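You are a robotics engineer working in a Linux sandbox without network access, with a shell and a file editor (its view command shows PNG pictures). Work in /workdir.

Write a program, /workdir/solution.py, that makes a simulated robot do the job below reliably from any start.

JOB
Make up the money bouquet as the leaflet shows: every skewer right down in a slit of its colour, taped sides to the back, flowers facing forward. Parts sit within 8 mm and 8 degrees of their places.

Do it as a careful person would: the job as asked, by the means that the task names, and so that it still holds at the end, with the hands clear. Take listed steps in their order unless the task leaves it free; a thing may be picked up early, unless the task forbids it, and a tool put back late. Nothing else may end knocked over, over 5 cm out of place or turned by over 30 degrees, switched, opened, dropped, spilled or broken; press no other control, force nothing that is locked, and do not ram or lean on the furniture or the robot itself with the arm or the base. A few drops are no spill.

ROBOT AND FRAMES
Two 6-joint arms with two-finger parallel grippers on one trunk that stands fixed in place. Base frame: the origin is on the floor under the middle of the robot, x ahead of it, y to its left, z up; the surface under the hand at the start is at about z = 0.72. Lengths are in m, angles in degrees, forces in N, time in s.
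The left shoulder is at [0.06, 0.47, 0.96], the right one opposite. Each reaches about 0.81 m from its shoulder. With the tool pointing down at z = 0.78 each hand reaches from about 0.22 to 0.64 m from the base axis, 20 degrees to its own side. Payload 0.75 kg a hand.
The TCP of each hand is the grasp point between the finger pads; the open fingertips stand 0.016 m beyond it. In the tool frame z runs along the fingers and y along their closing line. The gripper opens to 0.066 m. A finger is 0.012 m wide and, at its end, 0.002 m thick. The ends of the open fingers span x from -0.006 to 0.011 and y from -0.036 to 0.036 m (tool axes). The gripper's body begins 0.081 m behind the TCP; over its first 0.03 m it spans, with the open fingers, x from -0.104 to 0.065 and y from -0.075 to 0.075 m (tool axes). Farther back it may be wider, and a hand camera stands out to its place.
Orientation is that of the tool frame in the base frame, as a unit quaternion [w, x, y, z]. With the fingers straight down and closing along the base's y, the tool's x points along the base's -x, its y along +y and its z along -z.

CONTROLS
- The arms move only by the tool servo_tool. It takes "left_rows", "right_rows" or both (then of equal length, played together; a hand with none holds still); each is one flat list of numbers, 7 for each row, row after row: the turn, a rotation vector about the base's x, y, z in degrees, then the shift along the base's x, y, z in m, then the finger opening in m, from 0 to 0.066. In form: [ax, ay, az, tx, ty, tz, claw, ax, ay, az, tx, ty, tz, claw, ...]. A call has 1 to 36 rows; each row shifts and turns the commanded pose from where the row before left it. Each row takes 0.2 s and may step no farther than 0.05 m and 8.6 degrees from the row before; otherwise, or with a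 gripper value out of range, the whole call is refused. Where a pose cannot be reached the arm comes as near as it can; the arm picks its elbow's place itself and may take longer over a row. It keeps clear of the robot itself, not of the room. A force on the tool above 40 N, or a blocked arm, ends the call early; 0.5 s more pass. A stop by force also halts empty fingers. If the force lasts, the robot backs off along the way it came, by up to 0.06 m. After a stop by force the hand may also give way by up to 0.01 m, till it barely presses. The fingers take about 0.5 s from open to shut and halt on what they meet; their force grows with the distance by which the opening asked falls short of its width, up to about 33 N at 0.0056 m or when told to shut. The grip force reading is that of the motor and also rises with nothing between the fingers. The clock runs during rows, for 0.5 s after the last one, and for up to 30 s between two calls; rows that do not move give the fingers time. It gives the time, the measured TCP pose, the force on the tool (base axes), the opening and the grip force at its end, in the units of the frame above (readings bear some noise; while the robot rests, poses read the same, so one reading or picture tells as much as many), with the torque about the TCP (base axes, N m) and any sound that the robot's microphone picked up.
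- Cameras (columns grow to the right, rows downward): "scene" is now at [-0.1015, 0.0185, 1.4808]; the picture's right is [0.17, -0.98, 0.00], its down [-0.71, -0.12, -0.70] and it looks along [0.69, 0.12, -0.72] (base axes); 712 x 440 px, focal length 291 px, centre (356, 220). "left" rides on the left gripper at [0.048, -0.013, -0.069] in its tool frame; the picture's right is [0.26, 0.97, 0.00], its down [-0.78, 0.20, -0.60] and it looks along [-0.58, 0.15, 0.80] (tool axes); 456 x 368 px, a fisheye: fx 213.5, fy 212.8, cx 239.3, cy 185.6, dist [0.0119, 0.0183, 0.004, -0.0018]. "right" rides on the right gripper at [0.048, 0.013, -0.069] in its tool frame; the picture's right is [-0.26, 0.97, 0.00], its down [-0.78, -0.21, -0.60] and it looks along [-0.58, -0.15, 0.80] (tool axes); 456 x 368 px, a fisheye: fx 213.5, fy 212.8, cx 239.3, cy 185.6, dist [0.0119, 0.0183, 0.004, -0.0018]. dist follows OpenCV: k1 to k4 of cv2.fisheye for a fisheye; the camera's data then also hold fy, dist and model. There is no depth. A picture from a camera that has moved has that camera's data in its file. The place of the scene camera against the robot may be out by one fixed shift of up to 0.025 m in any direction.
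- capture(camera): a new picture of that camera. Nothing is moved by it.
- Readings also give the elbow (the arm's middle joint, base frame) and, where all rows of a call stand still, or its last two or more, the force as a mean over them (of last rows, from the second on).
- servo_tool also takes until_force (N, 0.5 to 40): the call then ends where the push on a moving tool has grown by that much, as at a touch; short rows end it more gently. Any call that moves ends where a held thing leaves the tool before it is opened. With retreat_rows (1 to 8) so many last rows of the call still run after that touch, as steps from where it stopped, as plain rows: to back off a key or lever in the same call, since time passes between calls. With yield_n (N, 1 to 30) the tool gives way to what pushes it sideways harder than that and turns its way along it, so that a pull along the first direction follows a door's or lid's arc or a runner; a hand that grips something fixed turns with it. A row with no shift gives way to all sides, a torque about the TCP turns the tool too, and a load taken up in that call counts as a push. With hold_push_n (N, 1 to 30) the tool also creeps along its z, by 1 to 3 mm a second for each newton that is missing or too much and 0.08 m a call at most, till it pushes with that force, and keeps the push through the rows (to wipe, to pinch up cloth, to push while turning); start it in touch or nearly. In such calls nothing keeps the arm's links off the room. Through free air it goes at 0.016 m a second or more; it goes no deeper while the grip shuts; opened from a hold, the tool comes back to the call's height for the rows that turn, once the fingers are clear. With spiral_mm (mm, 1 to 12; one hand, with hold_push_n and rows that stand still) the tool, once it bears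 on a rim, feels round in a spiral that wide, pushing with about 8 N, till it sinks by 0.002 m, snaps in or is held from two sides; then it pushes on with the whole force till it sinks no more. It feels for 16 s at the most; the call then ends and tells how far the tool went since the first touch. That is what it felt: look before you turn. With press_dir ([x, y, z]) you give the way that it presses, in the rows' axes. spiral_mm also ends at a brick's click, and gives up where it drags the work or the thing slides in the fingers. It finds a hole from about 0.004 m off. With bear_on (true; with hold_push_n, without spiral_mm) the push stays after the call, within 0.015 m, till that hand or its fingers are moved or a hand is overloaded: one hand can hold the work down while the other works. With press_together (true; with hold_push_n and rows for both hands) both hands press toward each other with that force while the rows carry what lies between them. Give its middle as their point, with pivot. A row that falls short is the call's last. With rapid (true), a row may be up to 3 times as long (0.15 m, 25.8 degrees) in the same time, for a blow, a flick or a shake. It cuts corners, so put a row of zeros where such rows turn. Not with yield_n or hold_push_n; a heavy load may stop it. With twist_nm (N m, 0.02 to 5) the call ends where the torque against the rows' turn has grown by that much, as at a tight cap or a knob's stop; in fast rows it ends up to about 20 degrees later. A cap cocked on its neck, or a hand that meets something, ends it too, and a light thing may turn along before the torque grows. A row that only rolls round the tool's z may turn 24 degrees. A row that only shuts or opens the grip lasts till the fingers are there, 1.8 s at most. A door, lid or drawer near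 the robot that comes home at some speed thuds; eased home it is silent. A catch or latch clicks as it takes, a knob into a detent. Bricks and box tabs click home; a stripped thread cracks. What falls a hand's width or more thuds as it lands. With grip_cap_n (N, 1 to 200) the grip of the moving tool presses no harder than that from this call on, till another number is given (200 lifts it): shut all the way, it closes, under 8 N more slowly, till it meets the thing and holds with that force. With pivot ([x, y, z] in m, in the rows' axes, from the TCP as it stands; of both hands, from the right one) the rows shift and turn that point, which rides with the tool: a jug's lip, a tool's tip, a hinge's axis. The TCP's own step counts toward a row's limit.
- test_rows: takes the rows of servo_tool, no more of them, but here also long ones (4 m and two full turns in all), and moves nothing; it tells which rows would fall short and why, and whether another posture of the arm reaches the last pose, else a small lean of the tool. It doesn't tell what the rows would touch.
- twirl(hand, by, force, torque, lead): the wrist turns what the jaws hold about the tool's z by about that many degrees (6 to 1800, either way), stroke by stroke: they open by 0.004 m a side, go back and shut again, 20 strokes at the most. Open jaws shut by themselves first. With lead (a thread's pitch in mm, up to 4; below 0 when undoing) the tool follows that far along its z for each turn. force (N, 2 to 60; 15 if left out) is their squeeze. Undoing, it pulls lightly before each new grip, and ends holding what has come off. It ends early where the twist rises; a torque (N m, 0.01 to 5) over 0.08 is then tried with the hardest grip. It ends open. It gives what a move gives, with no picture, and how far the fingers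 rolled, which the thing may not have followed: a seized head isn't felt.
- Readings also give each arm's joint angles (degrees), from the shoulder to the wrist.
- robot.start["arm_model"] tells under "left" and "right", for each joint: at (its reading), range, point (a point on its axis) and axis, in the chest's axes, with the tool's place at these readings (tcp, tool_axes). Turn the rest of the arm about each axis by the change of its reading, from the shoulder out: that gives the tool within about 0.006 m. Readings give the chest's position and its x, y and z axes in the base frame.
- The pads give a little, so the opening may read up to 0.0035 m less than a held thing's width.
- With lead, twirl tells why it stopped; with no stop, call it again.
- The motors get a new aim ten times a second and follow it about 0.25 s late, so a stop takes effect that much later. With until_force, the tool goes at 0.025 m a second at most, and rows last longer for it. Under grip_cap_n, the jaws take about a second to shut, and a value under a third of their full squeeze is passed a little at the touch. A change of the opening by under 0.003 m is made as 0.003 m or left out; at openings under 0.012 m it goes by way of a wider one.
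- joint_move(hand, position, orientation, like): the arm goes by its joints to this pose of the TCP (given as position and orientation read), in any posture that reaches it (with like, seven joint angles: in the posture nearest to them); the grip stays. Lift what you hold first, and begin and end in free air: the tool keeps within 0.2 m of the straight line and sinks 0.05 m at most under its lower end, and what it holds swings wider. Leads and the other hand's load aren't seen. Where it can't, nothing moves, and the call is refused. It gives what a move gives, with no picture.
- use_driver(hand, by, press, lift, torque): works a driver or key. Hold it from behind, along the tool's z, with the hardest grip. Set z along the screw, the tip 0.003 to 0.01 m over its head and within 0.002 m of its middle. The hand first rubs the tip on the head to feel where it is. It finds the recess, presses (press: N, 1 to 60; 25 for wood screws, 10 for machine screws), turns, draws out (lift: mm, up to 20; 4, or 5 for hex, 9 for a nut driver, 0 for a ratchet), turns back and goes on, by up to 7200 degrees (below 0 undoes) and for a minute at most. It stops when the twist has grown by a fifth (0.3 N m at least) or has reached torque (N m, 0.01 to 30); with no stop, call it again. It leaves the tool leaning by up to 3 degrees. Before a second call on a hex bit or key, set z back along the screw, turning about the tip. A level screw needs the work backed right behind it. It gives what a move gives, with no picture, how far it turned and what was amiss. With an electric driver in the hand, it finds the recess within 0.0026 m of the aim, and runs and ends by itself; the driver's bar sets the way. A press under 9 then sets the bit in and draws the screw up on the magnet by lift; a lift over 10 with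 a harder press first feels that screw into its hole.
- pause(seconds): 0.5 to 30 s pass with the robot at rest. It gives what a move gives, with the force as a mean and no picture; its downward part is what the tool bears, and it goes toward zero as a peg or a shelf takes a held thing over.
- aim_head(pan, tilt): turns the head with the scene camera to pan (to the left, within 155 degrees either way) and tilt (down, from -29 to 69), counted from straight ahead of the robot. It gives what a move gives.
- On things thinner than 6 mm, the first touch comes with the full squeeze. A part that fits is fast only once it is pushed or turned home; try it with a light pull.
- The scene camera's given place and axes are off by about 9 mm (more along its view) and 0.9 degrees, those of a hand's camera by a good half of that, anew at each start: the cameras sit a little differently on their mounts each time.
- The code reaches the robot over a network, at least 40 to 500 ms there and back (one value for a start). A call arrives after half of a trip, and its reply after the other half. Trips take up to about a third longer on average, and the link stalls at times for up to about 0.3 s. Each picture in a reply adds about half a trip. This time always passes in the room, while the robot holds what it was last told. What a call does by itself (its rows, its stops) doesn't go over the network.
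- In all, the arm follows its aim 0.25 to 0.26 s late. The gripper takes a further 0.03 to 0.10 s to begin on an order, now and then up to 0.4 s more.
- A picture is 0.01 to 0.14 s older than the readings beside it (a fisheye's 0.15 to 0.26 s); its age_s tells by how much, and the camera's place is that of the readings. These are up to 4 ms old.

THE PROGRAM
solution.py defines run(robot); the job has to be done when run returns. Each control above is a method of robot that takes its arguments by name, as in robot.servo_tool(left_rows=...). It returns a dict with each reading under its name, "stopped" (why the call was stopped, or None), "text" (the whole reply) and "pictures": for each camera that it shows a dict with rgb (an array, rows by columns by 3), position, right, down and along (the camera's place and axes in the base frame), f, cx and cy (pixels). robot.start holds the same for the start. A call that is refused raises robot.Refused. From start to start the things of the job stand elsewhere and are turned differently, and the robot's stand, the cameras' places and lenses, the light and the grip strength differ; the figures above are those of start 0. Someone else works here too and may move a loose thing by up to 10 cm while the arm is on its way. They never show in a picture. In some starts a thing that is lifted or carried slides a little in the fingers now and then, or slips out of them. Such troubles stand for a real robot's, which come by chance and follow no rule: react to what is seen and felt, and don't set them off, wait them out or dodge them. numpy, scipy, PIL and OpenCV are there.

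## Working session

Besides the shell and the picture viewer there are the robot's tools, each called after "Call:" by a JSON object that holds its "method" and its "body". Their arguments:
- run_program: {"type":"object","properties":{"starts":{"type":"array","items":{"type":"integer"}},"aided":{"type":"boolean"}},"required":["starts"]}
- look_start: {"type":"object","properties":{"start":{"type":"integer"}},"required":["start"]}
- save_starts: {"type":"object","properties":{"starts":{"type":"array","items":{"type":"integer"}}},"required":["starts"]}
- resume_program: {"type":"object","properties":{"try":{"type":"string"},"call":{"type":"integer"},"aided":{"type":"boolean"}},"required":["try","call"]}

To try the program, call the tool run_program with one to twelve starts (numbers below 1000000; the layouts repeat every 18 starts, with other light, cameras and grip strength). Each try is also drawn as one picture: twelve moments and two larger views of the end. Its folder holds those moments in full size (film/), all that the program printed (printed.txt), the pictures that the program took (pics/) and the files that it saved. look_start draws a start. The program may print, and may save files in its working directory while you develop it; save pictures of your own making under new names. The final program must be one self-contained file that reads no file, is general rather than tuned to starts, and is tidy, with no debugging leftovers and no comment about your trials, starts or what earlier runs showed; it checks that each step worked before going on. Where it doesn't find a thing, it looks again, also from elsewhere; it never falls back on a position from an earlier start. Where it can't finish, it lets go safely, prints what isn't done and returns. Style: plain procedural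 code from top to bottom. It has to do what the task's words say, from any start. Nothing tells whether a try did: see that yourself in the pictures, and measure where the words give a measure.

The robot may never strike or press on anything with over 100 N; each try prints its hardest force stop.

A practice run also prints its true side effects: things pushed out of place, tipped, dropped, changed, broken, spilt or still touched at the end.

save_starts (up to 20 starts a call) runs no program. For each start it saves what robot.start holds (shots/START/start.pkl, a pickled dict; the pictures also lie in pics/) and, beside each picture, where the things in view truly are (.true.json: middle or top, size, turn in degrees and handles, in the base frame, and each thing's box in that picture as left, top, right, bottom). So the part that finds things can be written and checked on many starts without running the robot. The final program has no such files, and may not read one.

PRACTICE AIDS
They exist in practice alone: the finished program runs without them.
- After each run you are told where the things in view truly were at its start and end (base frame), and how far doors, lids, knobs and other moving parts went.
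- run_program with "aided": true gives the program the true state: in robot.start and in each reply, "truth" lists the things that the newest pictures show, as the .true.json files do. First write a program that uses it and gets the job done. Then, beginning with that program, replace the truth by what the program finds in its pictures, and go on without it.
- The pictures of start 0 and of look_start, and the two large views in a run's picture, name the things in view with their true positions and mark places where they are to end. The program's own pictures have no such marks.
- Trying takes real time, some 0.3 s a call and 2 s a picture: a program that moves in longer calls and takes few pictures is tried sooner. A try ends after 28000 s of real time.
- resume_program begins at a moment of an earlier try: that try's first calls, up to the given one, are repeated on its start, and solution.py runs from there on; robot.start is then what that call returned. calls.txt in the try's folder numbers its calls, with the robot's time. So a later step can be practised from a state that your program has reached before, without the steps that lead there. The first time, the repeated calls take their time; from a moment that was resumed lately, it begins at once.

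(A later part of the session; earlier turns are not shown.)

```bash
cd /workdir && cat src/c_plate.py src/d_room.py
```

```text
# ---------------------------------------------------------------- the marked plate

# The plate's frame has its origin in the yellow slit, x to the back and y to the left.
# Each slit: colour, x and y in mm, lean to the back and lean to the left in degrees.
SLITS = [('pink', 35.4, 0, 14, 0), ('pink', 27.8, 21.1, 12.5, 15.5), ('pink', 27.8, -21.1, 12.5, -15.5),
         ('pink', 20.2, 42.1, 11.5, 30), ('pink', 20.2, -42.1, 11.5, -30),
         ('yellow', 0, 0, 0, 0), ('green', -1.15, 36, 0, 22), ('purple', -1.15, -36, 0, -22),
         ('black', -24.4, -15.95, -19, -8.8), ('blue', -24.3, 11.9, -18, 6),
         ('red', -22.4, 38.85, -17.5, 36), ('orange', -22.4, -38.85, -17.5, -36)]
PAINT = {'pink': (224, 106, 160), 'green': (59, 134, 71), 'yellow': (222, 199, 48), 'purple': (139, 79, 185),
         'red': (212, 54, 52), 'blue': (77, 139, 215), 'black': (59, 56, 59), 'orange': (236, 147, 57),
         'white': (220, 220, 220), 'wrap': (140, 180, 195)}
MARK_HALF = np.array([0.0055, 0.0085])
PLATE_HEIGHT = 0.80


def mark_edges():
    """Points on the straight edges of the marks, with outward normals and the colour step across them."""
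    points, normals, steps = [], [], []
    for colour, x, y, back, left in SLITS:
        side = np.sign(left) if abs(left) > 8 else 0
        spots = [(sx * MARK_HALF[0], v, sx, 0) for sx in (-1, 1) for v in np.linspace(-0.0055, 0.0055, 5)
                 if side * v < 1e-4 and not (sx < 0 and colour == 'blue' and v > 0.001)]
        spots += [(u, sy * MARK_HALF[1], 0, sy) for sy in (-1, 1) for u in (-0.0025, 0, 0.0025) if side * sy <= 0]
        for u, v, nx, ny in spots:
            points.append((x / 1000 + u, y / 1000 + v, 0))
            normals.append((nx, ny, 0))
            steps.append(np.log((np.array(PAINT[colour]) + 15) / 235))
    return np.array(points), np.array(normals, float), np.array(steps)


EDGE_POINTS, EDGE_NORMALS, EDGE_STEPS = mark_edges()


def level_grid(half_x, half_y, cell):
    """Points of a level plane, laid out as a map with the back at the top."""
    x, y = np.meshgrid(np.arange(half_x, -half_x - 1e-9, -cell), np.arange(half_y, -half_y - 1e-9, -cell), indexing='ij')
    return np.stack([x, y, 0 * x], -1)


def plate_drawing(cell):
    G = level_grid(0.046, 0.062, cell)
    image = np.empty(G.shape, np.float32)
    image[:] = PAINT['wrap']
    image[((G[..., 0] - 0.004) / 0.042) ** 4 + (G[..., 1] / 0.056) ** 4 < 1] = PAINT['white']
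    for colour, x, y, _, left in SLITS:
        d = G[..., :2] - (x / 1000, y / 1000)
        image[np.all(abs(d) < MARK_HALF, -1)] = PAINT[colour]
        image[np.all(abs(d - (0, left * 1.3e-4)) < (0.003, 0.005 + abs(left) * 6e-5), -1)] = 55
    return image


def colour_contrast(image):
    return np.dstack([image[..., 0] - image[..., 1], image[..., 1] - image[..., 2], 0.5 * image.mean(2)])


def match_plate(pic, plate, reach, cell=0.001, scales=(0.84, 0.92, 1, 1.09, 1.18), yaws=range(-12, 13, 4)):
    """Search the picture for the plate within reach of a guess; gives the match's quality and the plate's frame."""
    drawing = colour_contrast(cv2.GaussianBlur(plate_drawing(cell), (0, 0), 1.2))
    G, eye, best = level_grid(0.046 + reach, 0.062 + reach, cell), pic['camera'][:3, 3], (-1, plate)
    for scale, yaw in product(scales, yaws):
        guess = frame(plate[:3, :3] @ spin(2, yaw), eye + (plate[:3, 3] - eye) * scale)
        view = colour_contrast(sample(pic['image'], project(pic, apply(guess, G))))
        _, quality, _, (col, row) = cv2.minMaxLoc(cv2.matchTemplate(view, drawing, cv2.TM_CCOEFF_NORMED))
        if quality > best[0]:
            best = quality, guess @ frame(p=(reach - row * cell, reach - col * cell, 0))
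    return best


def find_edges(pic, camera, reach):
    """Look across each mark edge, up to reach pixels; gives edge pixels, their normals and which were found."""
    at = project(pic, EDGE_POINTS, camera)
    along = unit(project(pic, EDGE_POINTS + 0.001 * np.cross(UP, EDGE_NORMALS), camera) - at)
    across = along[:, ::-1] * (1, -1)
    across *= np.sign(((project(pic, EDGE_POINTS + 0.001 * EDGE_NORMALS, camera) - at) * across).sum(1))[:, None]
    s = np.arange(-reach - 2, reach + 2.1, 0.5)
    profile = sample(pic['image'], at[:, None] + s[:, None] * across[:, None])
    step = np.log((profile[:, :-8] + 15) / (profile[:, 8:] + 15))
    score = (step * unit(EDGE_STEPS)[:, None]).sum(2)
    alike = score / (norm(step) + 1e-6)
    outside = profile[:, 8:] / (profile[:, 8:].mean(2, keepdims=True) + 1)
    white = np.median(outside[:, -1], 0)
    score = np.where((alike > 0.93) & (norm(outside - white) < 0.2), score / norm(EDGE_STEPS)[:, None], 0)
    best, index = (score * (1 - 0.3 * (s[4:-4] / reach) ** 2)).argmax(1), np.arange(len(at))
    window = best[:, None] + np.arange(9)
    rise = np.maximum(np.diff((profile[index[:, None], window] * -EDGE_STEPS[:, None]).sum(2), axis=1), 0) ** 2
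    offset = (rise * (s[window[:, 1:]] - 0.25)).sum(1) / (rise.sum(1) + 1e-9)
    return at + offset[:, None] * across, across, (score[index, best] > 0.4) & (score[index, best] < 1.8)


def fit_plate(pic, camera, doubt, reaches):
    """Refine the camera's pose in the plate's frame on the marks' edges.

    doubt is the guess's spread in radians and metres. Gives the pose, what the picture alone tells
    about it (an information matrix) and the number of edges that agree.
    """
    prior, x = np.diag(np.repeat(1 / np.array(doubt) ** 2, 3)), np.zeros(6)
    for reach in reaches:
        pixels, across, found = find_edges(pic, camera @ nudge(x), reach)
        for _ in range(4):
            miss = [((project(pic, EDGE_POINTS, camera @ nudge(x + d)) - pixels) * across).sum(1)
                    for d in np.vstack([np.zeros(6), 1e-5 * np.eye(6)])]
            J, miss = (np.array(miss[1:]) - miss[0]).T / 1e-5, miss[0]
            spread = 0.15 * reach + 0.05
            weight = found / (1 + (miss / spread) ** 2) / spread ** 2
            information = J.T @ (J * weight[:, None])
            x -= np.linalg.solve(information + prior, J.T @ (miss * weight) + prior @ x)
    return camera @ nudge(x), information, int((found & (abs(miss) < 0.5)).sum())


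def tool_pose(hand, motors):
    return forward(hand, motors + W['offset'][hand])


def camera_in_tool(hand):
    return W['mount'][hand] @ nudge(W['mount_error'][hand])


def note_view(hand, motors, camera, information):
    """Keep a measured camera pose (in the plate's frame) for the calibration."""
    spread = np.linalg.inv(information + 1e-3 * np.eye(6)) * 2 + np.diag(np.repeat([0.004, 0.0003], 3) ** 2)
    W['views'].append((hand, motors, camera, np.linalg.cholesky(np.linalg.inv(spread)).T))


def calibrate():
    """Fit each arm's joint offsets and camera mount, and the plate's place, to all views of the plate."""
    def unpack(x):
        for i, hand in enumerate(HANDS):
            W['offset'][hand], W['mount_error'][hand] = x[12 * i:12 * i + 6], x[12 * i + 6:12 * i + 12]
        W['plate'] = frame(turn(2, x[27]), x[24:27])

    def misfit(x):
        unpack(x)
        parts = [(x - expected) / spread]
        for hand, (motors, seen, weights) in views.items():
            R, tcp = links(hand, motors + W['offset'][hand])[:2]
            tools = np.tile(np.eye(4), (len(R), 1, 1))
            tools[:, :3, :3], tools[:, :3, 3] = R, tcp
            D = seen @ inverse(W['plate']) @ tools @ camera_in_tool(hand)
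            parts.append(np.einsum('nij,nj->ni', weights, np.c_[rotvec(D[:, :3, :3]), D[:, :3, 3]]).ravel())
        return np.concatenate(parts)

    views = {}
    for hand in HANDS:
        own = [(motors, inverse(camera), weights) for h, motors, camera, weights in W['views'] if h == hand]
        if own:
            views[hand] = [np.array(column) for column in zip(*own)]
    plate = W['plate']
    start = np.r_[np.concatenate([np.r_[W['offset'][h], W['mount_error'][h]] for h in HANDS]),
                  plate[:3, 3], np.arctan2(plate[1, 0], plate[0, 0])]
    expected = np.r_[np.zeros(24), plate[:2, 3], PLATE_HEIGHT, start[27]]
    spread = np.r_[np.tile(np.repeat([0.04, 0.006, 0.0035], [6, 3, 3]), 2), 0.05, 0.05, 0.01, 0.1]
    fit = least_squares(misfit, start, x_scale=0.01, loss='soft_l1', f_scale=2, max_nfev=15)
    unpack(fit.x)
    return fit


# ---------------------------------------------------------------- what stands in the way

# A part's frame has its origin at the skewer's point, z up the skewer and x towards the taped side.
# Each kind: its slit's colour, then length, start of the body, the body's width and its thickness.
KINDS = {'note': ('pink', 0.246, 0.094, 0.065, 0.004), 'wafers': ('yellow', 0.189, 0.092, 0.05, 0.015),
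         'crackers': ('green', 0.167, 0.094, 0.05, 0.015), 'sweet': ('purple', 0.185, 0.094, 0.036, 0.015),
         'owl': ('black', 0.145, 0.062, 0.031, 0.004), 'greeting': ('blue', 0.132, 0.074, 0.058, 0.004),
         'red daisy': ('red', 0.12, 0.08, 0.04, 0.016), 'orange daisy': ('orange', 0.12, 0.08, 0.04, 0.016)}
STICK_HALF = np.array([0.0012, 0.003])
SLIT_DEPTH, RACK_DEPTH = 0.033, 0.029
TABLE_DROP, RACK_DROP = 0.078, 0.044
WRAP_RIM = np.array([(160, 0, 204), (152, 41, 194), (143, 83, 179), (138, 138, 174), (129, 168, 168), (105, 182, 137),
                     (81, 196, 107), (66, 208, 92), (50, 192, 79), (22, 167, 56), (0, 161, 50), (-19, 147, 46),
                     (-34, 125, 37), (-47, 82, 20), (-57, 50, 16), (-59, 0, 12)]) / 1000


def wrap_points():
    """The wrap's paper, which runs from the plate's edge out to its rim."""
    rim = np.array([np.interp(np.linspace(0, 15, 91), range(16), column) for column in WRAP_RIM.T]).T
    way = unit(rim * (1, 0.75, 0))
    edge = way / (((way[:, :1] / 0.042) ** 4 + (way[:, 1:2] / 0.057) ** 4) ** 0.25) + (0.004, 0, 0)
    half = np.concatenate([np.linspace(a, b, int(norm(b - a) / 0.005) + 2) for a, b in zip(edge, rim)])
    return np.vstack([half, half * (1, -1, 1)])


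WRAP = cKDTree(wrap_points())


def box(T, low, high):
    return T @ frame(p=np.add(low, high) / 2), np.subtract(high, low) / 2


def part_boxes(kind, T):
    _, length, body, width, thickness = KINDS[kind]
    return [box(T, (*-STICK_HALF, 0), (*STICK_HALF, body)),
            box(T, (STICK_HALF[0] - thickness, -width / 2, body), (STICK_HALF[0], width / 2, length))]


def part_balls(kind, T):
    """Balls (x, y, z, radius) that fill a part."""
    _, length, body, width, thickness = KINDS[kind]
    r = thickness / 2 + 0.002
    balls = [(0, 0, z, 0.003) for z in np.arange(0.003, body, 0.014)]
    balls += [(STICK_HALF[0] - thickness / 2, y, z, r) for y in np.linspace(r - width / 2, width / 2 - r, int(width / 0.02) + 2)
              for z in np.linspace(body + r, length - r, int((length - body) / 0.02) + 2)]
    return np.c_[apply(T, np.array(balls)[:, :3]), np.array(balls)[:, 3]]


def hand_balls(hand, claw):
    """Balls that fill the gripper, in the tool's frame."""
    balls = []
    for z, low, high, r in ((15, -3, 10, 2.2), (8, -5.5, 11.5, 3.4), (0, -8, 13, 4.8), (-10, -12.5, 16, 7),
                            (-21, -17, 19, 9), (-33, -23, 23, 12), (-49, -29, 32, 16), (-68, -24, 24, 16)):
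        balls += [(x, side * (claw * 500 + r), z, r) for side in (-1, 1)
                  for x in np.linspace(low + r, high - r, 3 if z > -30 else 2)]
    balls += [(x, y, -88, 15) for x in (-9, 9) for y in np.linspace(-63, 63, 6)]
    balls += [(54, -13 * SIDE[hand], -80, 16), (34, -13 * SIDE[hand], -86, 11), (-55, 0, -122, 15), (0, 0, -122, 37),
              (0, 0, -158, 37)] + [(x, y, -117, 20) for x in (-84, -103) for y in (-6, 6)]
    return np.array(balls) / 1000


def arm_balls(hand, q, claw, load=None):
    """Centres and radii of the balls that fill an arm, and what it holds, at each of some postures."""
    R, tcp, wrist, elbow, crook = links(hand, np.atleast_2d(q))
    balls = hand_balls(hand, claw) if load is None else np.vstack([hand_balls(hand, claw), load])
    arm = [wrist + (elbow - wrist) * t for t in np.linspace(0, 1, 7)]
    arm += [crook + (shoulder(hand) - crook) * t for t in (0, 0.2, 0.4)]
    centres = np.concatenate([np.stack(arm, 1), balls[:, :3] @ R.transpose(0, 2, 1) + tcp[:, None]], 1)
    return centres, np.r_[0.045, np.full(5, 0.042), np.full(4, 0.05), balls[:, 3]]


def add_part(kind, pose, sunk):
    W['parts'].append({'kind': kind, 'pose': pose, 'sunk': sunk, 'hand': None, 'slit': None, 'tried': []})


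def forget(part):
    W['parts'] = [other for other in W['parts'] if other is not part]


def held(hand):
    return next((part for part in W['parts'] if part['hand'] == hand), None)


def pose_of(part):
    return tool(part['hand']) @ part['hold'] if part['hand'] else part['pose']


def load_of(hand):
    part = held(hand)
    return part and part_balls(part['kind'], part['hold'])


def furniture():
    """Boxes for the robot's deck and posts, the table, the foot in its cradle, and all that is behind and beside."""
    plate, base = W['plate'], np.eye(4)
    boxes = [box(base, (-1, -1, 0), (0.17, 1, 0.83)), box(base, (-0.3, -0.15, 0), (0.03, 0.15, 1.7)),
             box(plate, (-1, -2, -1), (1, 2, -TABLE_DROP)), box(plate, (-0.04, -0.06, -0.1), (0.048, 0.06, 0)),
             box(plate, (-0.07, -0.094, -0.1), (0.07, 0.094, -0.02)), box(plate, (0.245, -0.26, -0.1), (1, 2, 0.42))]
    boxes += [box(frame(p=shoulder(hand)), (-0.06, -0.06, -0.2), (0.06, 0.06, 0)) for hand in HANDS]
    return boxes + W['racks']


def surroundings(hand=None, without=None, extra=()):
    """The obstacles: the furniture, the parts but for one and, for a hand, the other arm with what it holds."""
    boxes = furniture() + list(extra)
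    for part in W['parts']:
        if part is not without and (not part['hand'] or hand and part['hand'] != hand):
            boxes += part_boxes(part['kind'], pose_of(part))
    return obstacles(boxes, hand and arm_balls(OTHER[hand], joints(OTHER[hand]), W['reply'][OTHER[hand] + '_opening']), True)


def obstacles(boxes, arm=None, wrap=False):
    frames = np.array([inverse(T)[:3] for T, _ in boxes]).transpose(1, 0, 2).reshape(-1, 4)
    return np.float32(frames.T), np.float32([half for _, half in boxes]).T.ravel(), arm, wrap


def distance(points, scene):
    """How far points are from the nearest obstacle (at least as far as 0.1 m is told as 0.1 m)."""
    frames, halves, arm, wrap = scene
    flat = np.float32(points).reshape(-1, 3)
    outside = np.maximum(abs(flat @ frames[:3] + frames[3]) - halves, 0) ** 2
    d = np.minimum(np.sqrt(outside.reshape(len(flat), 3, -1).sum(1).min(1)), 0.1)
    if wrap:
        d = np.minimum(d, WRAP.query(apply(inverse(W['plate']), flat), distance_upper_bound=0.075)[0])
    if arm is not None:
        d = np.minimum(d, (cdist(flat, arm[0][0]) - arm[1]).min(1))
    return d.reshape(np.shape(points)[:-1])


def clearance(hand, q, scene, claw, load=None):
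    centres, radii = arm_balls(hand, q, claw, load)
    return (distance(centres, scene) - radii).min(1)


def hand_clearance(hand, poses, scene, claw):
    balls = hand_balls(hand, claw)
    return (distance(np.array([apply(T, balls[:, :3]) for T in poses]), scene) - balls[:, 3]).min()


# ---------------------------------------------------------------- finding a way

JOINT_REACH = np.array([0.55, 0.55, 0.45, 0.18, 0.25, 0.12])


def find_path(hand, goal, margin, slope):
    """Postures that lead to the goal, gaining a margin from all obstacles at this slope; None if no way is found."""
    start, scene, claw, load = joints(hand), surroundings(hand), W['reply'][hand + '_opening'], load_of(hand)
    at_ends = clearance(hand, [start, goal], scene, claw, load)

    def free(q):
        room = np.minimum(*[c + slope * np.maximum(norm((q - end) * JOINT_REACH) - 0.01, 0) - 0.002
                            for c, end in zip(at_ends, (start, goal))])
        return clearance(hand, q, scene, claw, load) > np.minimum(room, margin)

    def passable(a, b):
        q = np.linspace(a, b, int(norm((b - a) * JOINT_REACH) / 0.012) + 3)
        return free(q[2::5]).all() and free(q).all()

    nodes = [start, goal]
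    for q in (start, goal):
        T = forward(hand, q)
        for step in (0.06 * UP, 0.15 * UP, -0.06 * T[:3, 2], (-0.06, 0, 0.03), (-0.1, 0, 0.12), 0.1 * (UP - T[:3, 2])):
            nodes.append(posture(hand, shifted(T, step), np.sign(q[4])))
    nodes, known = [q for q in nodes if q is not None], {}
    for spread in (0.12, 0.25, 0.4, 0.6):
        extra = start + (goal - start) * RANDOM.random((120, 1)) + RANDOM.normal(size=(120, 6)) * spread * (1, 1, 1, 1.5, 1.5, 1.5)
        extra = extra[in_range(hand, extra) & (links(hand, extra)[1][:, 0] > 0.15)]
        nodes += list(extra[free(extra)][:45]) if len(extra) else []
        Q = np.array(nodes)
        cost = norm((Q[:, None] - Q) * JOINT_REACH) + 0.03
        for (i, j), good in known.items():
            cost[i, j] = cost[j, i] = cost[i, j] * good
        for _ in range(120):
            before = dijkstra(cost, indices=1, return_predecessors=True)[1]
            if before[0] < 0:
                break
            way = [0]
            while way[-1] != 1:
                way.append(before[way[-1]])
            for i, j in zip(way, way[1:]):
                if (i, j) not in known:
                    known[i, j] = passable(Q[i], Q[j])
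                if not known[i, j]:
                    cost[i, j] = cost[j, i] = 0
                    break
            else:
                return list(Q[way])
    return None


def run_path(hand, path):
    """Follow a path by rows, but go by the joints where the wrist is nearly straight."""
    stops = []
    for a, b in zip(path, path[1:]):
        bend_a, bend_b = a[4] - W['offset'][hand][4], b[4] - W['offset'][hand][4]
        if bend_a * bend_b < 0 or abs(bend_a) < 0.7 * LEAST_BEND:
            enter, leave = (np.array([-1, 1]) * np.sign(bend_b) * LEAST_BEND - bend_a) / (bend_b - bend_a)
            if not follow(hand, stops + [a + (b - a) * max(enter, 0)], learn=0):
                return False
            for share in np.linspace(max(enter, 0), leave, int(abs(b - a).max() * (leave - max(enter, 0)) / 0.8) + 2)[1:]:
                if not by_joints(hand, a + (b - a) * share):
                    return False
            stops = []
        stops += [b, b]
    return follow(hand, stops[:-1])


def travel(hand, goal):
    """Take the arm to a posture round the obstacles."""
    for margin, slope in ((0.032, 0.35), (0.025, 0.2), (0.015, 0.2), (0.012, 0.1))[0 if held(hand) else 1:]:
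        path = find_path(hand, goal, margin, slope)
        if path and run_path(hand, path) and abs(joints(hand) - goal).max() < 0.1:
            return
    raise Trouble('no free way for the %s arm' % hand)
```

```bash
cd /workdir && cat src/e_route.py src/f_look.py
```

```text
# ---------------------------------------------------------------- choosing grasps

def grasps(kind):
    """Ways to take a part: the tool's pose in the part's frame, the opening to come with, and a style.

    'front' and 'edge' pinch the skewer's edges, 'face' pinches the body's faces.
    """
    _, length, body, width, thickness = KINDS[kind]
    found, own_body = [], obstacles(part_boxes(kind, np.eye(4))[1:])
    for height in np.arange(body - 0.012, 0.015, -0.005):
        for heading, pitch, roll in product((0, 180), range(-60, 61, 10), (0, 180)):
            style = 'front' if heading == roll == 0 and pitch >= 10 and height > 0.04 else 'edge'
            if style == 'edge' and (pitch % 20 or round((body - 0.012 - height) / 0.005) % 2):
                continue
            G = frame(aimed(heading, pitch, roll), (0, 0, height)) @ frame(p=(0, 0, -0.005))
            if hand_clearance('left', [G], own_body, 0.006) > 0.003:
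                found.append({'G': G, 'claw': 0.022, 'style': style, 'height': height})
    for height in np.linspace(length - 0.02, body + 0.02, int((length - body) / 0.045) + 1):
        for angle, roll in product(range(-30, 211, 15), (0, 180)):
            R = aimed(90, angle, roll)
            if abs(R[2, 2]) < 0.75 or height > length - 0.04:
                spot = STICK_HALF[0] - thickness / 2, -R[1, 2] * max(width / 2 - 0.02, 0), height
                found.append({'G': frame(R, spot) @ frame(p=(0, 0, -0.005)), 'claw': thickness + 0.022, 'style': 'face',
                              'height': height})
    return found


def tip_grasps(kind):
    """Ways to pinch, with the very fingertips, a skewer that lies flat on something."""
    found = []
    for height, heading, pitch, roll in product(np.arange(0.015, KINDS[kind][2] - 0.02, 0.012), (0, 180), range(-40, 41, 10), (0, 180)):
        R = aimed(heading, pitch, roll)
        corner = max([(x, 0, 0.016) for x in (-0.003, 0.01)], key=lambda end: (R @ end)[0] * np.sign(R[0, 2]))
        G = frame(R, np.array([STICK_HALF[0] * np.sign(R[0, 2]), 0, height]) - R @ corner)
        found.append({'G': G, 'claw': 0.022, 'style': 'tips', 'height': height})
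    return found


def backed(T, by):
    return T @ frame(p=(0, 0, -by))


def raised(T, by):
    return T @ frame(p=(0, 0, by))


def strain(hand, q):
    """How awkward a posture is: near the end of a joint's range, stretched, or with a nearly straight wrist."""
    motor = q - W['offset'][hand]
    slack = np.r_[motor - JOINT_LOW, JOINT_HIGH - motor, abs(motor[4]) - LEAST_BEND]
    return np.maximum(0.2 - slack, 0).sum() * 3 + max(0.8 - q[2], 0)


def manage(hand, poses, scene, claw, least):
    """The arm's best way through some tool poses: a cost and the first posture, or None."""
    ways = []
    for bend in (1, -1):
        path = []
        for T in poses:
            path.append(posture(hand, T, bend))
            if path[-1] is None:
                break
        if path[-1] is not None and abs(np.diff(path, axis=0)).max(initial=0) < 1:
            room = clearance(hand, path, scene, claw).min()
            if room > least:
                ways.append((max(strain(hand, q) for q in path) + 0.002 / (room - least + 0.002), path[0]))
    return min(ways, key=first, default=None)


def first(entry):
    return entry[0]


def slit_frame(slit):
    _, x, y, back, left = SLITS[slit]
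    return W['plate'] @ frame(spin(1, back) @ spin(0, -left), (x / 1000, y / 1000, 0))


def before_slit(slit):
    """Where a part waits before it goes to its slit."""
    return shifted(raised(slit_frame(slit), 0.03), W['plate'][:3, 0] * -0.02)


def loose(kind, grasp):
    """The opening at which the fingers just let go."""
    return 0.014 if grasp['style'] != 'face' else KINDS[kind][4] + 0.009


def way_in(part, slit, hand, grasp, scene):
    """Cost, waiting posture and the depth to which this grasp can put the part into the slit; or None."""
    S, G, claw = slit_frame(slit), grasp['G'], loose(part['kind'], grasp)
    room = -0.001 if grasp.get('real') else 0.002
    for depth in (0.035, 0.031, 0.027, 0.023, 0.019):
        low = raised(S, -depth) @ G
        if hand_clearance(hand, [low, backed(low, 0.02)], scene, claw) > room:
            way = manage(hand, [before_slit(slit) @ G, S @ G, low, backed(low, 0.05)], scene, claw, room - 0.0005)
            return way and (way[0] + 50 * (0.035 - depth) + 7 * grasp['height'] + 2 * (grasp['style'] == 'tips'), way[1], depth)
    return None


def ways_in(part, slit):
    scene, ways = surroundings(without=part), []
    for hand, grasp in product(HANDS, W['grasps'][part['kind']]):
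        way = way_in(part, slit, hand, grasp, scene)
        if way:
            ways.append((way[0], hand, grasp))
    return sorted(ways, key=first)


def first_move(part):
    """The move once a part is taken: down its own slit, out of the rack along the skewer, else straight up."""
    if part['slit'] is not None:
        return part['pose'][:3, 2] * (part['sunk'] - SLIT_DEPTH - 0.002)
    return part['pose'][:3, 2] * (part['sunk'] + 0.018) if part['sunk'] else UP * 0.045


def way_to(part, hand, grasp, scene):
    """Cost and first posture of coming up to a standing or lying part by a grasp; or None."""
    T = shifted(part['pose'] @ grasp['G'], UP * 0.007 * (grasp['style'] == 'tips'))
    if hand_clearance(hand, [T, backed(T, 0.025)], scene, grasp['claw']) < 0.001:
        return None
    return manage(hand, [backed(T, 0.055), backed(T, 0.025), T, shifted(T, first_move(part))], scene, grasp['claw'], 0.001)


def ways_to(part):
    scene, ways = surroundings(without=part), []
    for hand, grasp in product(HANDS, W['grasps'][part['kind']] + ([] if part['sunk'] else tip_grasps(part['kind']))):
        way = way_to(part, hand, grasp, scene)
        if way:
            failed = sum(gap_between(grasp, tried) < 0.02 for tried in part['tried'])
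            ways.append((way[0] + 0.5 * failed + (grasp['style'] == 'tips') * (2 - abs(grasp['G'][0, 2])), hand, grasp))
    return sorted(ways, key=first)


def gap_between(a, b):
    return norm(gap(a['G'], b['G']) * np.repeat([0.04, 1], 3))


def hands_apart(giver, gives, takes):
    """The least gap between the hands while one grasp gives way to another."""
    gaps = []
    for out, come in ((0, 0), (0, 0.03), (0, 0.06), (0.03, 0), (0.06, 0)):
        a, b = hand_balls(giver, gives['claw']), hand_balls(OTHER[giver], takes['claw'])
        d = cdist(apply(backed(gives['G'], out), a[:, :3]), apply(backed(takes['G'], come), b[:, :3]))
        gaps.append((d - a[:, 3:] - b[:, 3]).min())
    return min(gaps)


def meeting(part, giver, gives, takes, tries=250):
    """A place over the table to pass a part on: a cost, the part's pose, the giver's and the taker's posture."""
    taker, scene, best = OTHER[giver], surroundings(without=part), None
    balls, middle = part_balls(part['kind'], np.eye(4)), frame(p=(0, 0, -KINDS[part['kind']][1] / 2))
    for attempt in range(tries):
        if best and attempt % 2:
            H = best[1] @ nudge(RANDOM.normal(size=6) * np.repeat([0.15, 0.015], 3))
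        else:
            hand, G = (giver, gives['G']) if attempt % 4 else (taker, takes['G'])
            R = aimed(-SIDE[hand] * RANDOM.uniform(0, 90), RANDOM.uniform(-10, 80), RANDOM.uniform(-180, 180)) @ G[:3, :3].T
            H = frame(R, RANDOM.uniform((0.27, -0.15, 0.87), (0.5, 0.15, 1.08))) @ middle
        give, take = H @ gives['G'], H @ takes['G']
        a = manage(giver, [give, backed(give, 0.06)], scene, gives['claw'], 0.02)
        b = a and manage(taker, [backed(take, 0.06), take], scene, takes['claw'], 0.02)
        if not b or (distance(apply(H, balls[:, :3]), scene) - balls[:, 3]).min() < 0.025:
            continue
        centre = apply(inverse(W['plate']) @ H, -middle[:3, 3])
        cost = a[0] + b[0] + 3 * max(centre[2] - 0.1, 0) + 5 * max(-0.13 - centre[0], 0) + 0.2 * (1 - H[2, 2])
        if best is None or cost < best[0]:
            arms = [arm_balls(hand, q, 0.04) for hand, q in ((giver, a[1]), (taker, posture(taker, take, np.sign(b[1][4]))))]
            gaps = cdist(arms[0][0][0], arms[1][0][0]) - arms[0][1][:, None] - arms[1][1]
            if min(gaps[:10].min(), gaps[:, :10].min()) > 0.03:
                best = cost, H, a[1], b[1]
    return best


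PASS_COST = 0.8


def onward(part, slit, hand, grasp, ins, twice):
    """The cheapest way from a grasp into the slit: its cost, and the grasps by which the part is passed on."""
    way = way_in(part, slit, hand, grasp, surroundings(without=part))
    options = [(way[0], [])] if way else []
    for cost, takes in [(cost, takes) for cost, h, takes in ins if h != hand][:20]:
        apart = hands_apart(hand, grasp, takes)
        if apart > 0.007:
            options.append((cost + PASS_COST + 0.002 / apart, [takes]))
    own = [(cost, takes) for cost, h, takes in ins if h == hand][:4]
    if twice and own and min(options, key=first, default=[9])[0] > own[0][0] + 2 * PASS_COST:
        for between in W['grasps'][part['kind']][::3]:
            there = hands_apart(hand, grasp, between)
            for cost, takes in own if there > 0.01 else ():
                back = hands_apart(OTHER[hand], between, takes)
                if back > 0.01:
                    options.append((cost + 2 * PASS_COST + 0.004 / there + 0.004 / back, [between, takes]))
    return sorted(options, key=first)


def workable(part, hand, chain):
    """Whether there is a place for each passing on in a chain of grasps."""
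    for gives, takes in zip(chain, chain[1:]):
        if not meeting(part, hand, gives, takes, 100):
            return False
        hand = OTHER[hand]
    return True


def best_pick(part, slit, ins):
    """The cost, hand and grasp with which to pick a part up for a slit; or None."""
    outs, options = ways_to(part), []
    for twice, count in ((False, 60), (True, 3)):
        for hand in HANDS:
            for cost, _, grasp in [way for way in outs if way[1] == hand][:count]:
                options += [(cost + more, hand, [grasp] + chain) for more, chain in onward(part, slit, hand, grasp, ins, twice)[:3]]
    return next(((cost, hand, chain) for cost, hand, chain in sorted(options, key=first)[:15] if workable(part, hand, chain)), None)


# ---------------------------------------------------------------- looking

def around(centre, near, far, count=350):
    """Places for a camera round a point, mostly above it."""
    ways = unit(RANDOM.normal(size=(count, 3)) + (-0.4, 0, 0.5))
    return centre + ways * RANDOM.uniform(near, far, (count, 1))


def in_sight(hand, q, targets, scene):
    """Which of the targets the hand's camera sees at posture q."""
    camera = forward(hand, q) @ camera_in_tool(hand)
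    ways, far = unit(targets - camera[:3, 3]), norm(targets - camera[:3, 3])
    steps = np.minimum(np.arange(0.022, far.max(), 0.006), far[:, None] - 0.012)
    line = camera[:3, 3] + ways[:, None] * steps[..., None]
    fingers = hand_balls(hand, W['reply'][hand + '_opening'])[:42]
    own = cdist(line[:, :20].reshape(-1, 3), apply(forward(hand, q), fingers[:, :3])) - fingers[:, 3]
    return ((distance(line, scene).min(1) > 0.003) & (own.reshape(len(line), -1).min(1) > 0.001)
            & (ways @ camera[:3, 2] > 0.7))


def viewpoints(hand, targets, eyes, rate, sight, room=0.02):
    """Postures, best first, from which the hand's camera sees the targets; rate(q, eye) gives their cost."""
    centre, mount, options = targets.mean(0), camera_in_tool(hand)[:3, 3], []
    for eye in np.repeat(eyes, 3, 0):
        x, y, z = unit(centre - eye)
        R = aimed(np.degrees(np.arctan2(y, x)), -np.degrees(np.arcsin(z)), RANDOM.uniform(-180, 180))
        R = R @ spin(1, RANDOM.uniform(-5, 20))
        for bend in (1, -1):
            q = posture(hand, frame(R, eye - R @ mount), bend)
            if q is not None:
                options.append((rate(q, eye) + strain(hand, q), q))
    options, scene, seen = sorted(options, key=first), surroundings(hand), []
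    for cost, q in options:
        if len(seen) >= 12 or seen and cost > min(seen, key=first)[0]:
            break
        if clearance(hand, q, scene, W['reply'][hand + '_opening'])[0] > room:
            share = in_sight(hand, q, targets, sight).mean()
            if share > 0.45:
                seen.append((cost + 3 * (1 - share), q))
    return [q for _, q in sorted(seen, key=first)]


def look(hand, targets, eyes, rate, sight=None, room=0.02):
    """Go to a good viewpoint and take a picture; None if there is none."""
    for q in viewpoints(hand, targets, eyes, rate, sight or surroundings(hand), room)[:2]:
        try:
            travel(hand, q)
        except Trouble:
            continue
        play(hand, [])
        return picture(hand)
    return None


def effort(hand, q):
    return norm((q - joints(hand)) * JOINT_REACH)


def park(hand):
    """Take a hand out of the other's way."""
    place = np.array([0.3, 0.46 * SIDE[hand], 1.13])
    if norm(tool(hand)[:3, 3] - place) > 0.06:
        options = [posture(hand, frame(aimed(-heading * SIDE[hand], pitch, roll), place), bend) for heading, pitch, roll, bend
                   in product((-30, 0, 30, 60), (0, 30, 60), range(-180, 180, 45), (1, -1))]
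        travel(hand, min((q for q in options if q is not None), key=lambda q: effort(hand, q) + strain(hand, q)))


def plate_targets():
    return apply(W['plate'], [(x, y, 0.004) for x in (-0.025, 0, 0.03) for y in (-0.04, 0, 0.04)])


def sight_plate(pic, reach=0.0):
    """Measure a hand camera's pose against the plate, searching within reach first; None if it is not seen well."""
    plate, doubt, reaches = W['plate'], (0.01, 0.002), (4, 3, 2, 1.5)
    if reach:
        quality, plate = match_plate(pic, plate, reach)
        if quality < 0.4:
            return None
        doubt, reaches = (0.1, 0.02), (8, 6, 4, 3, 2, 1.5, 1.5)
    camera, information, count = fit_plate(pic, inverse(plate) @ pic['camera'], doubt, reaches)
    return (camera, information, count) if count > (70 if reach else 30) else None


def learn_from(pic, sighting):
    note_view(pic['name'], pic['motors'], *sighting[:2])
    spots = [(0.016, y, 0) for y in (-0.02, 0, 0.02)] + [(x, y, 0) for x in (-0.012, 0) for y in (-0.018, 0.018)]
    white = np.median(sample(pic['image'], project(pic, spots, sighting[0])), 0)
    if white.max() < 245:
        W['whites'][pic['name']].append(white / white.mean())


def find_plate():
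    """A first guess of the plate's place, from the head's camera."""
    for pan, tilt in ((0, 48), (-25, 45), (25, 45), (0, 30)):
        take_reply(W['robot'].aim_head(pan=pan, tilt=tilt))
        play('left', [], rest=2)
        quality, plate = match_plate(picture('scene'), frame(p=(0.5, 0, PLATE_HEIGHT)), 0.35, 0.002, (1,), range(-20, 21, 5))
        if quality > 0.6:
            return plate
    raise Trouble('the wrapped foot is not in sight')


def unexplored(height):
    """Boxes for the table's sides, as long as it is not known what stands there."""
    return [box(W['plate'], (-0.25, -1, -0.1), (0.3, 1, height))] + [
        box(W['plate'], (-0.22, y, -0.1), (0.3, y + 0.8, 0.18)) for y in (-0.97, 0.17)]


def learn_the_arms():
    """View the plate from many postures, first from safely high, and calibrate the arms on it; gives the pictures."""
    pictures = []
    for height, near, far, count in ((0.24, 0.3, 0.42, 2), (-0.01, 0.13, 0.3, 7)):
        for hand in HANDS:
            park(OTHER[hand])
            for _ in range(count):
                W['racks'] = []
                sight, W['racks'] = surroundings(hand), unexplored(height)
                done = np.array([joints(hand)] + [motors for h, motors, _, _ in W['views'] if h == hand])
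                eyes = around(W['plate'][:3, 3], near, far)
                pic = look(hand, plate_targets(), eyes[unit(eyes - W['plate'][:3, 3])[:, 2] > 0.5],
                           lambda q, eye: 3 * norm(eye - W['plate'][:3, 3]) - 0.4 * norm((done - q) * (2, 2, 2, 1, 1, 1)).min(),
                           sight, 0.03)
                sighting = pic and sight_plate(pic, 0.12 if len(done) < 3 else 0.04)
                if sighting:
                    learn_from(pic, sighting)
                    calibrate()
                    pictures.append(pic)
    if min(sum(view[0] == hand for view in W['views']) for hand in HANDS) < 4:
        raise Trouble('the plate could not be seen well enough')
    return pictures


def survey_pictures():
    """Pictures of both sides of the table, from the front, from between the racks and from above."""
    pictures, zones = [], W['racks']
    for hand in HANDS[::-1]:
        park(OTHER[hand])
        side = np.array([1, SIDE[hand], 1])
        targets = apply(W['plate'], [side * (x, 0.26, z) for x in (-0.14, -0.05, 0.05) for z in (-0.03, 0.05)])
        for wish in ((-0.2, 0.02, 0.08), (-0.1, 0.05, 0.14), (-0.25, 0.14, 0.16), (-0.22, 0.33, 0.3), (-0.02, 0.46, 0.28)):
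            wish, W['racks'] = apply(W['plate'], side * wish), []
            sight, W['racks'] = surroundings(hand), zones
            pictures.append(look(hand, targets, wish + RANDOM.normal(size=(300, 3)) * 0.05,
                                 lambda q, eye: 10 * norm(eye - wish) + 0.3 * effort(hand, q), sight))
    return [pic for pic in pictures if pic]
```

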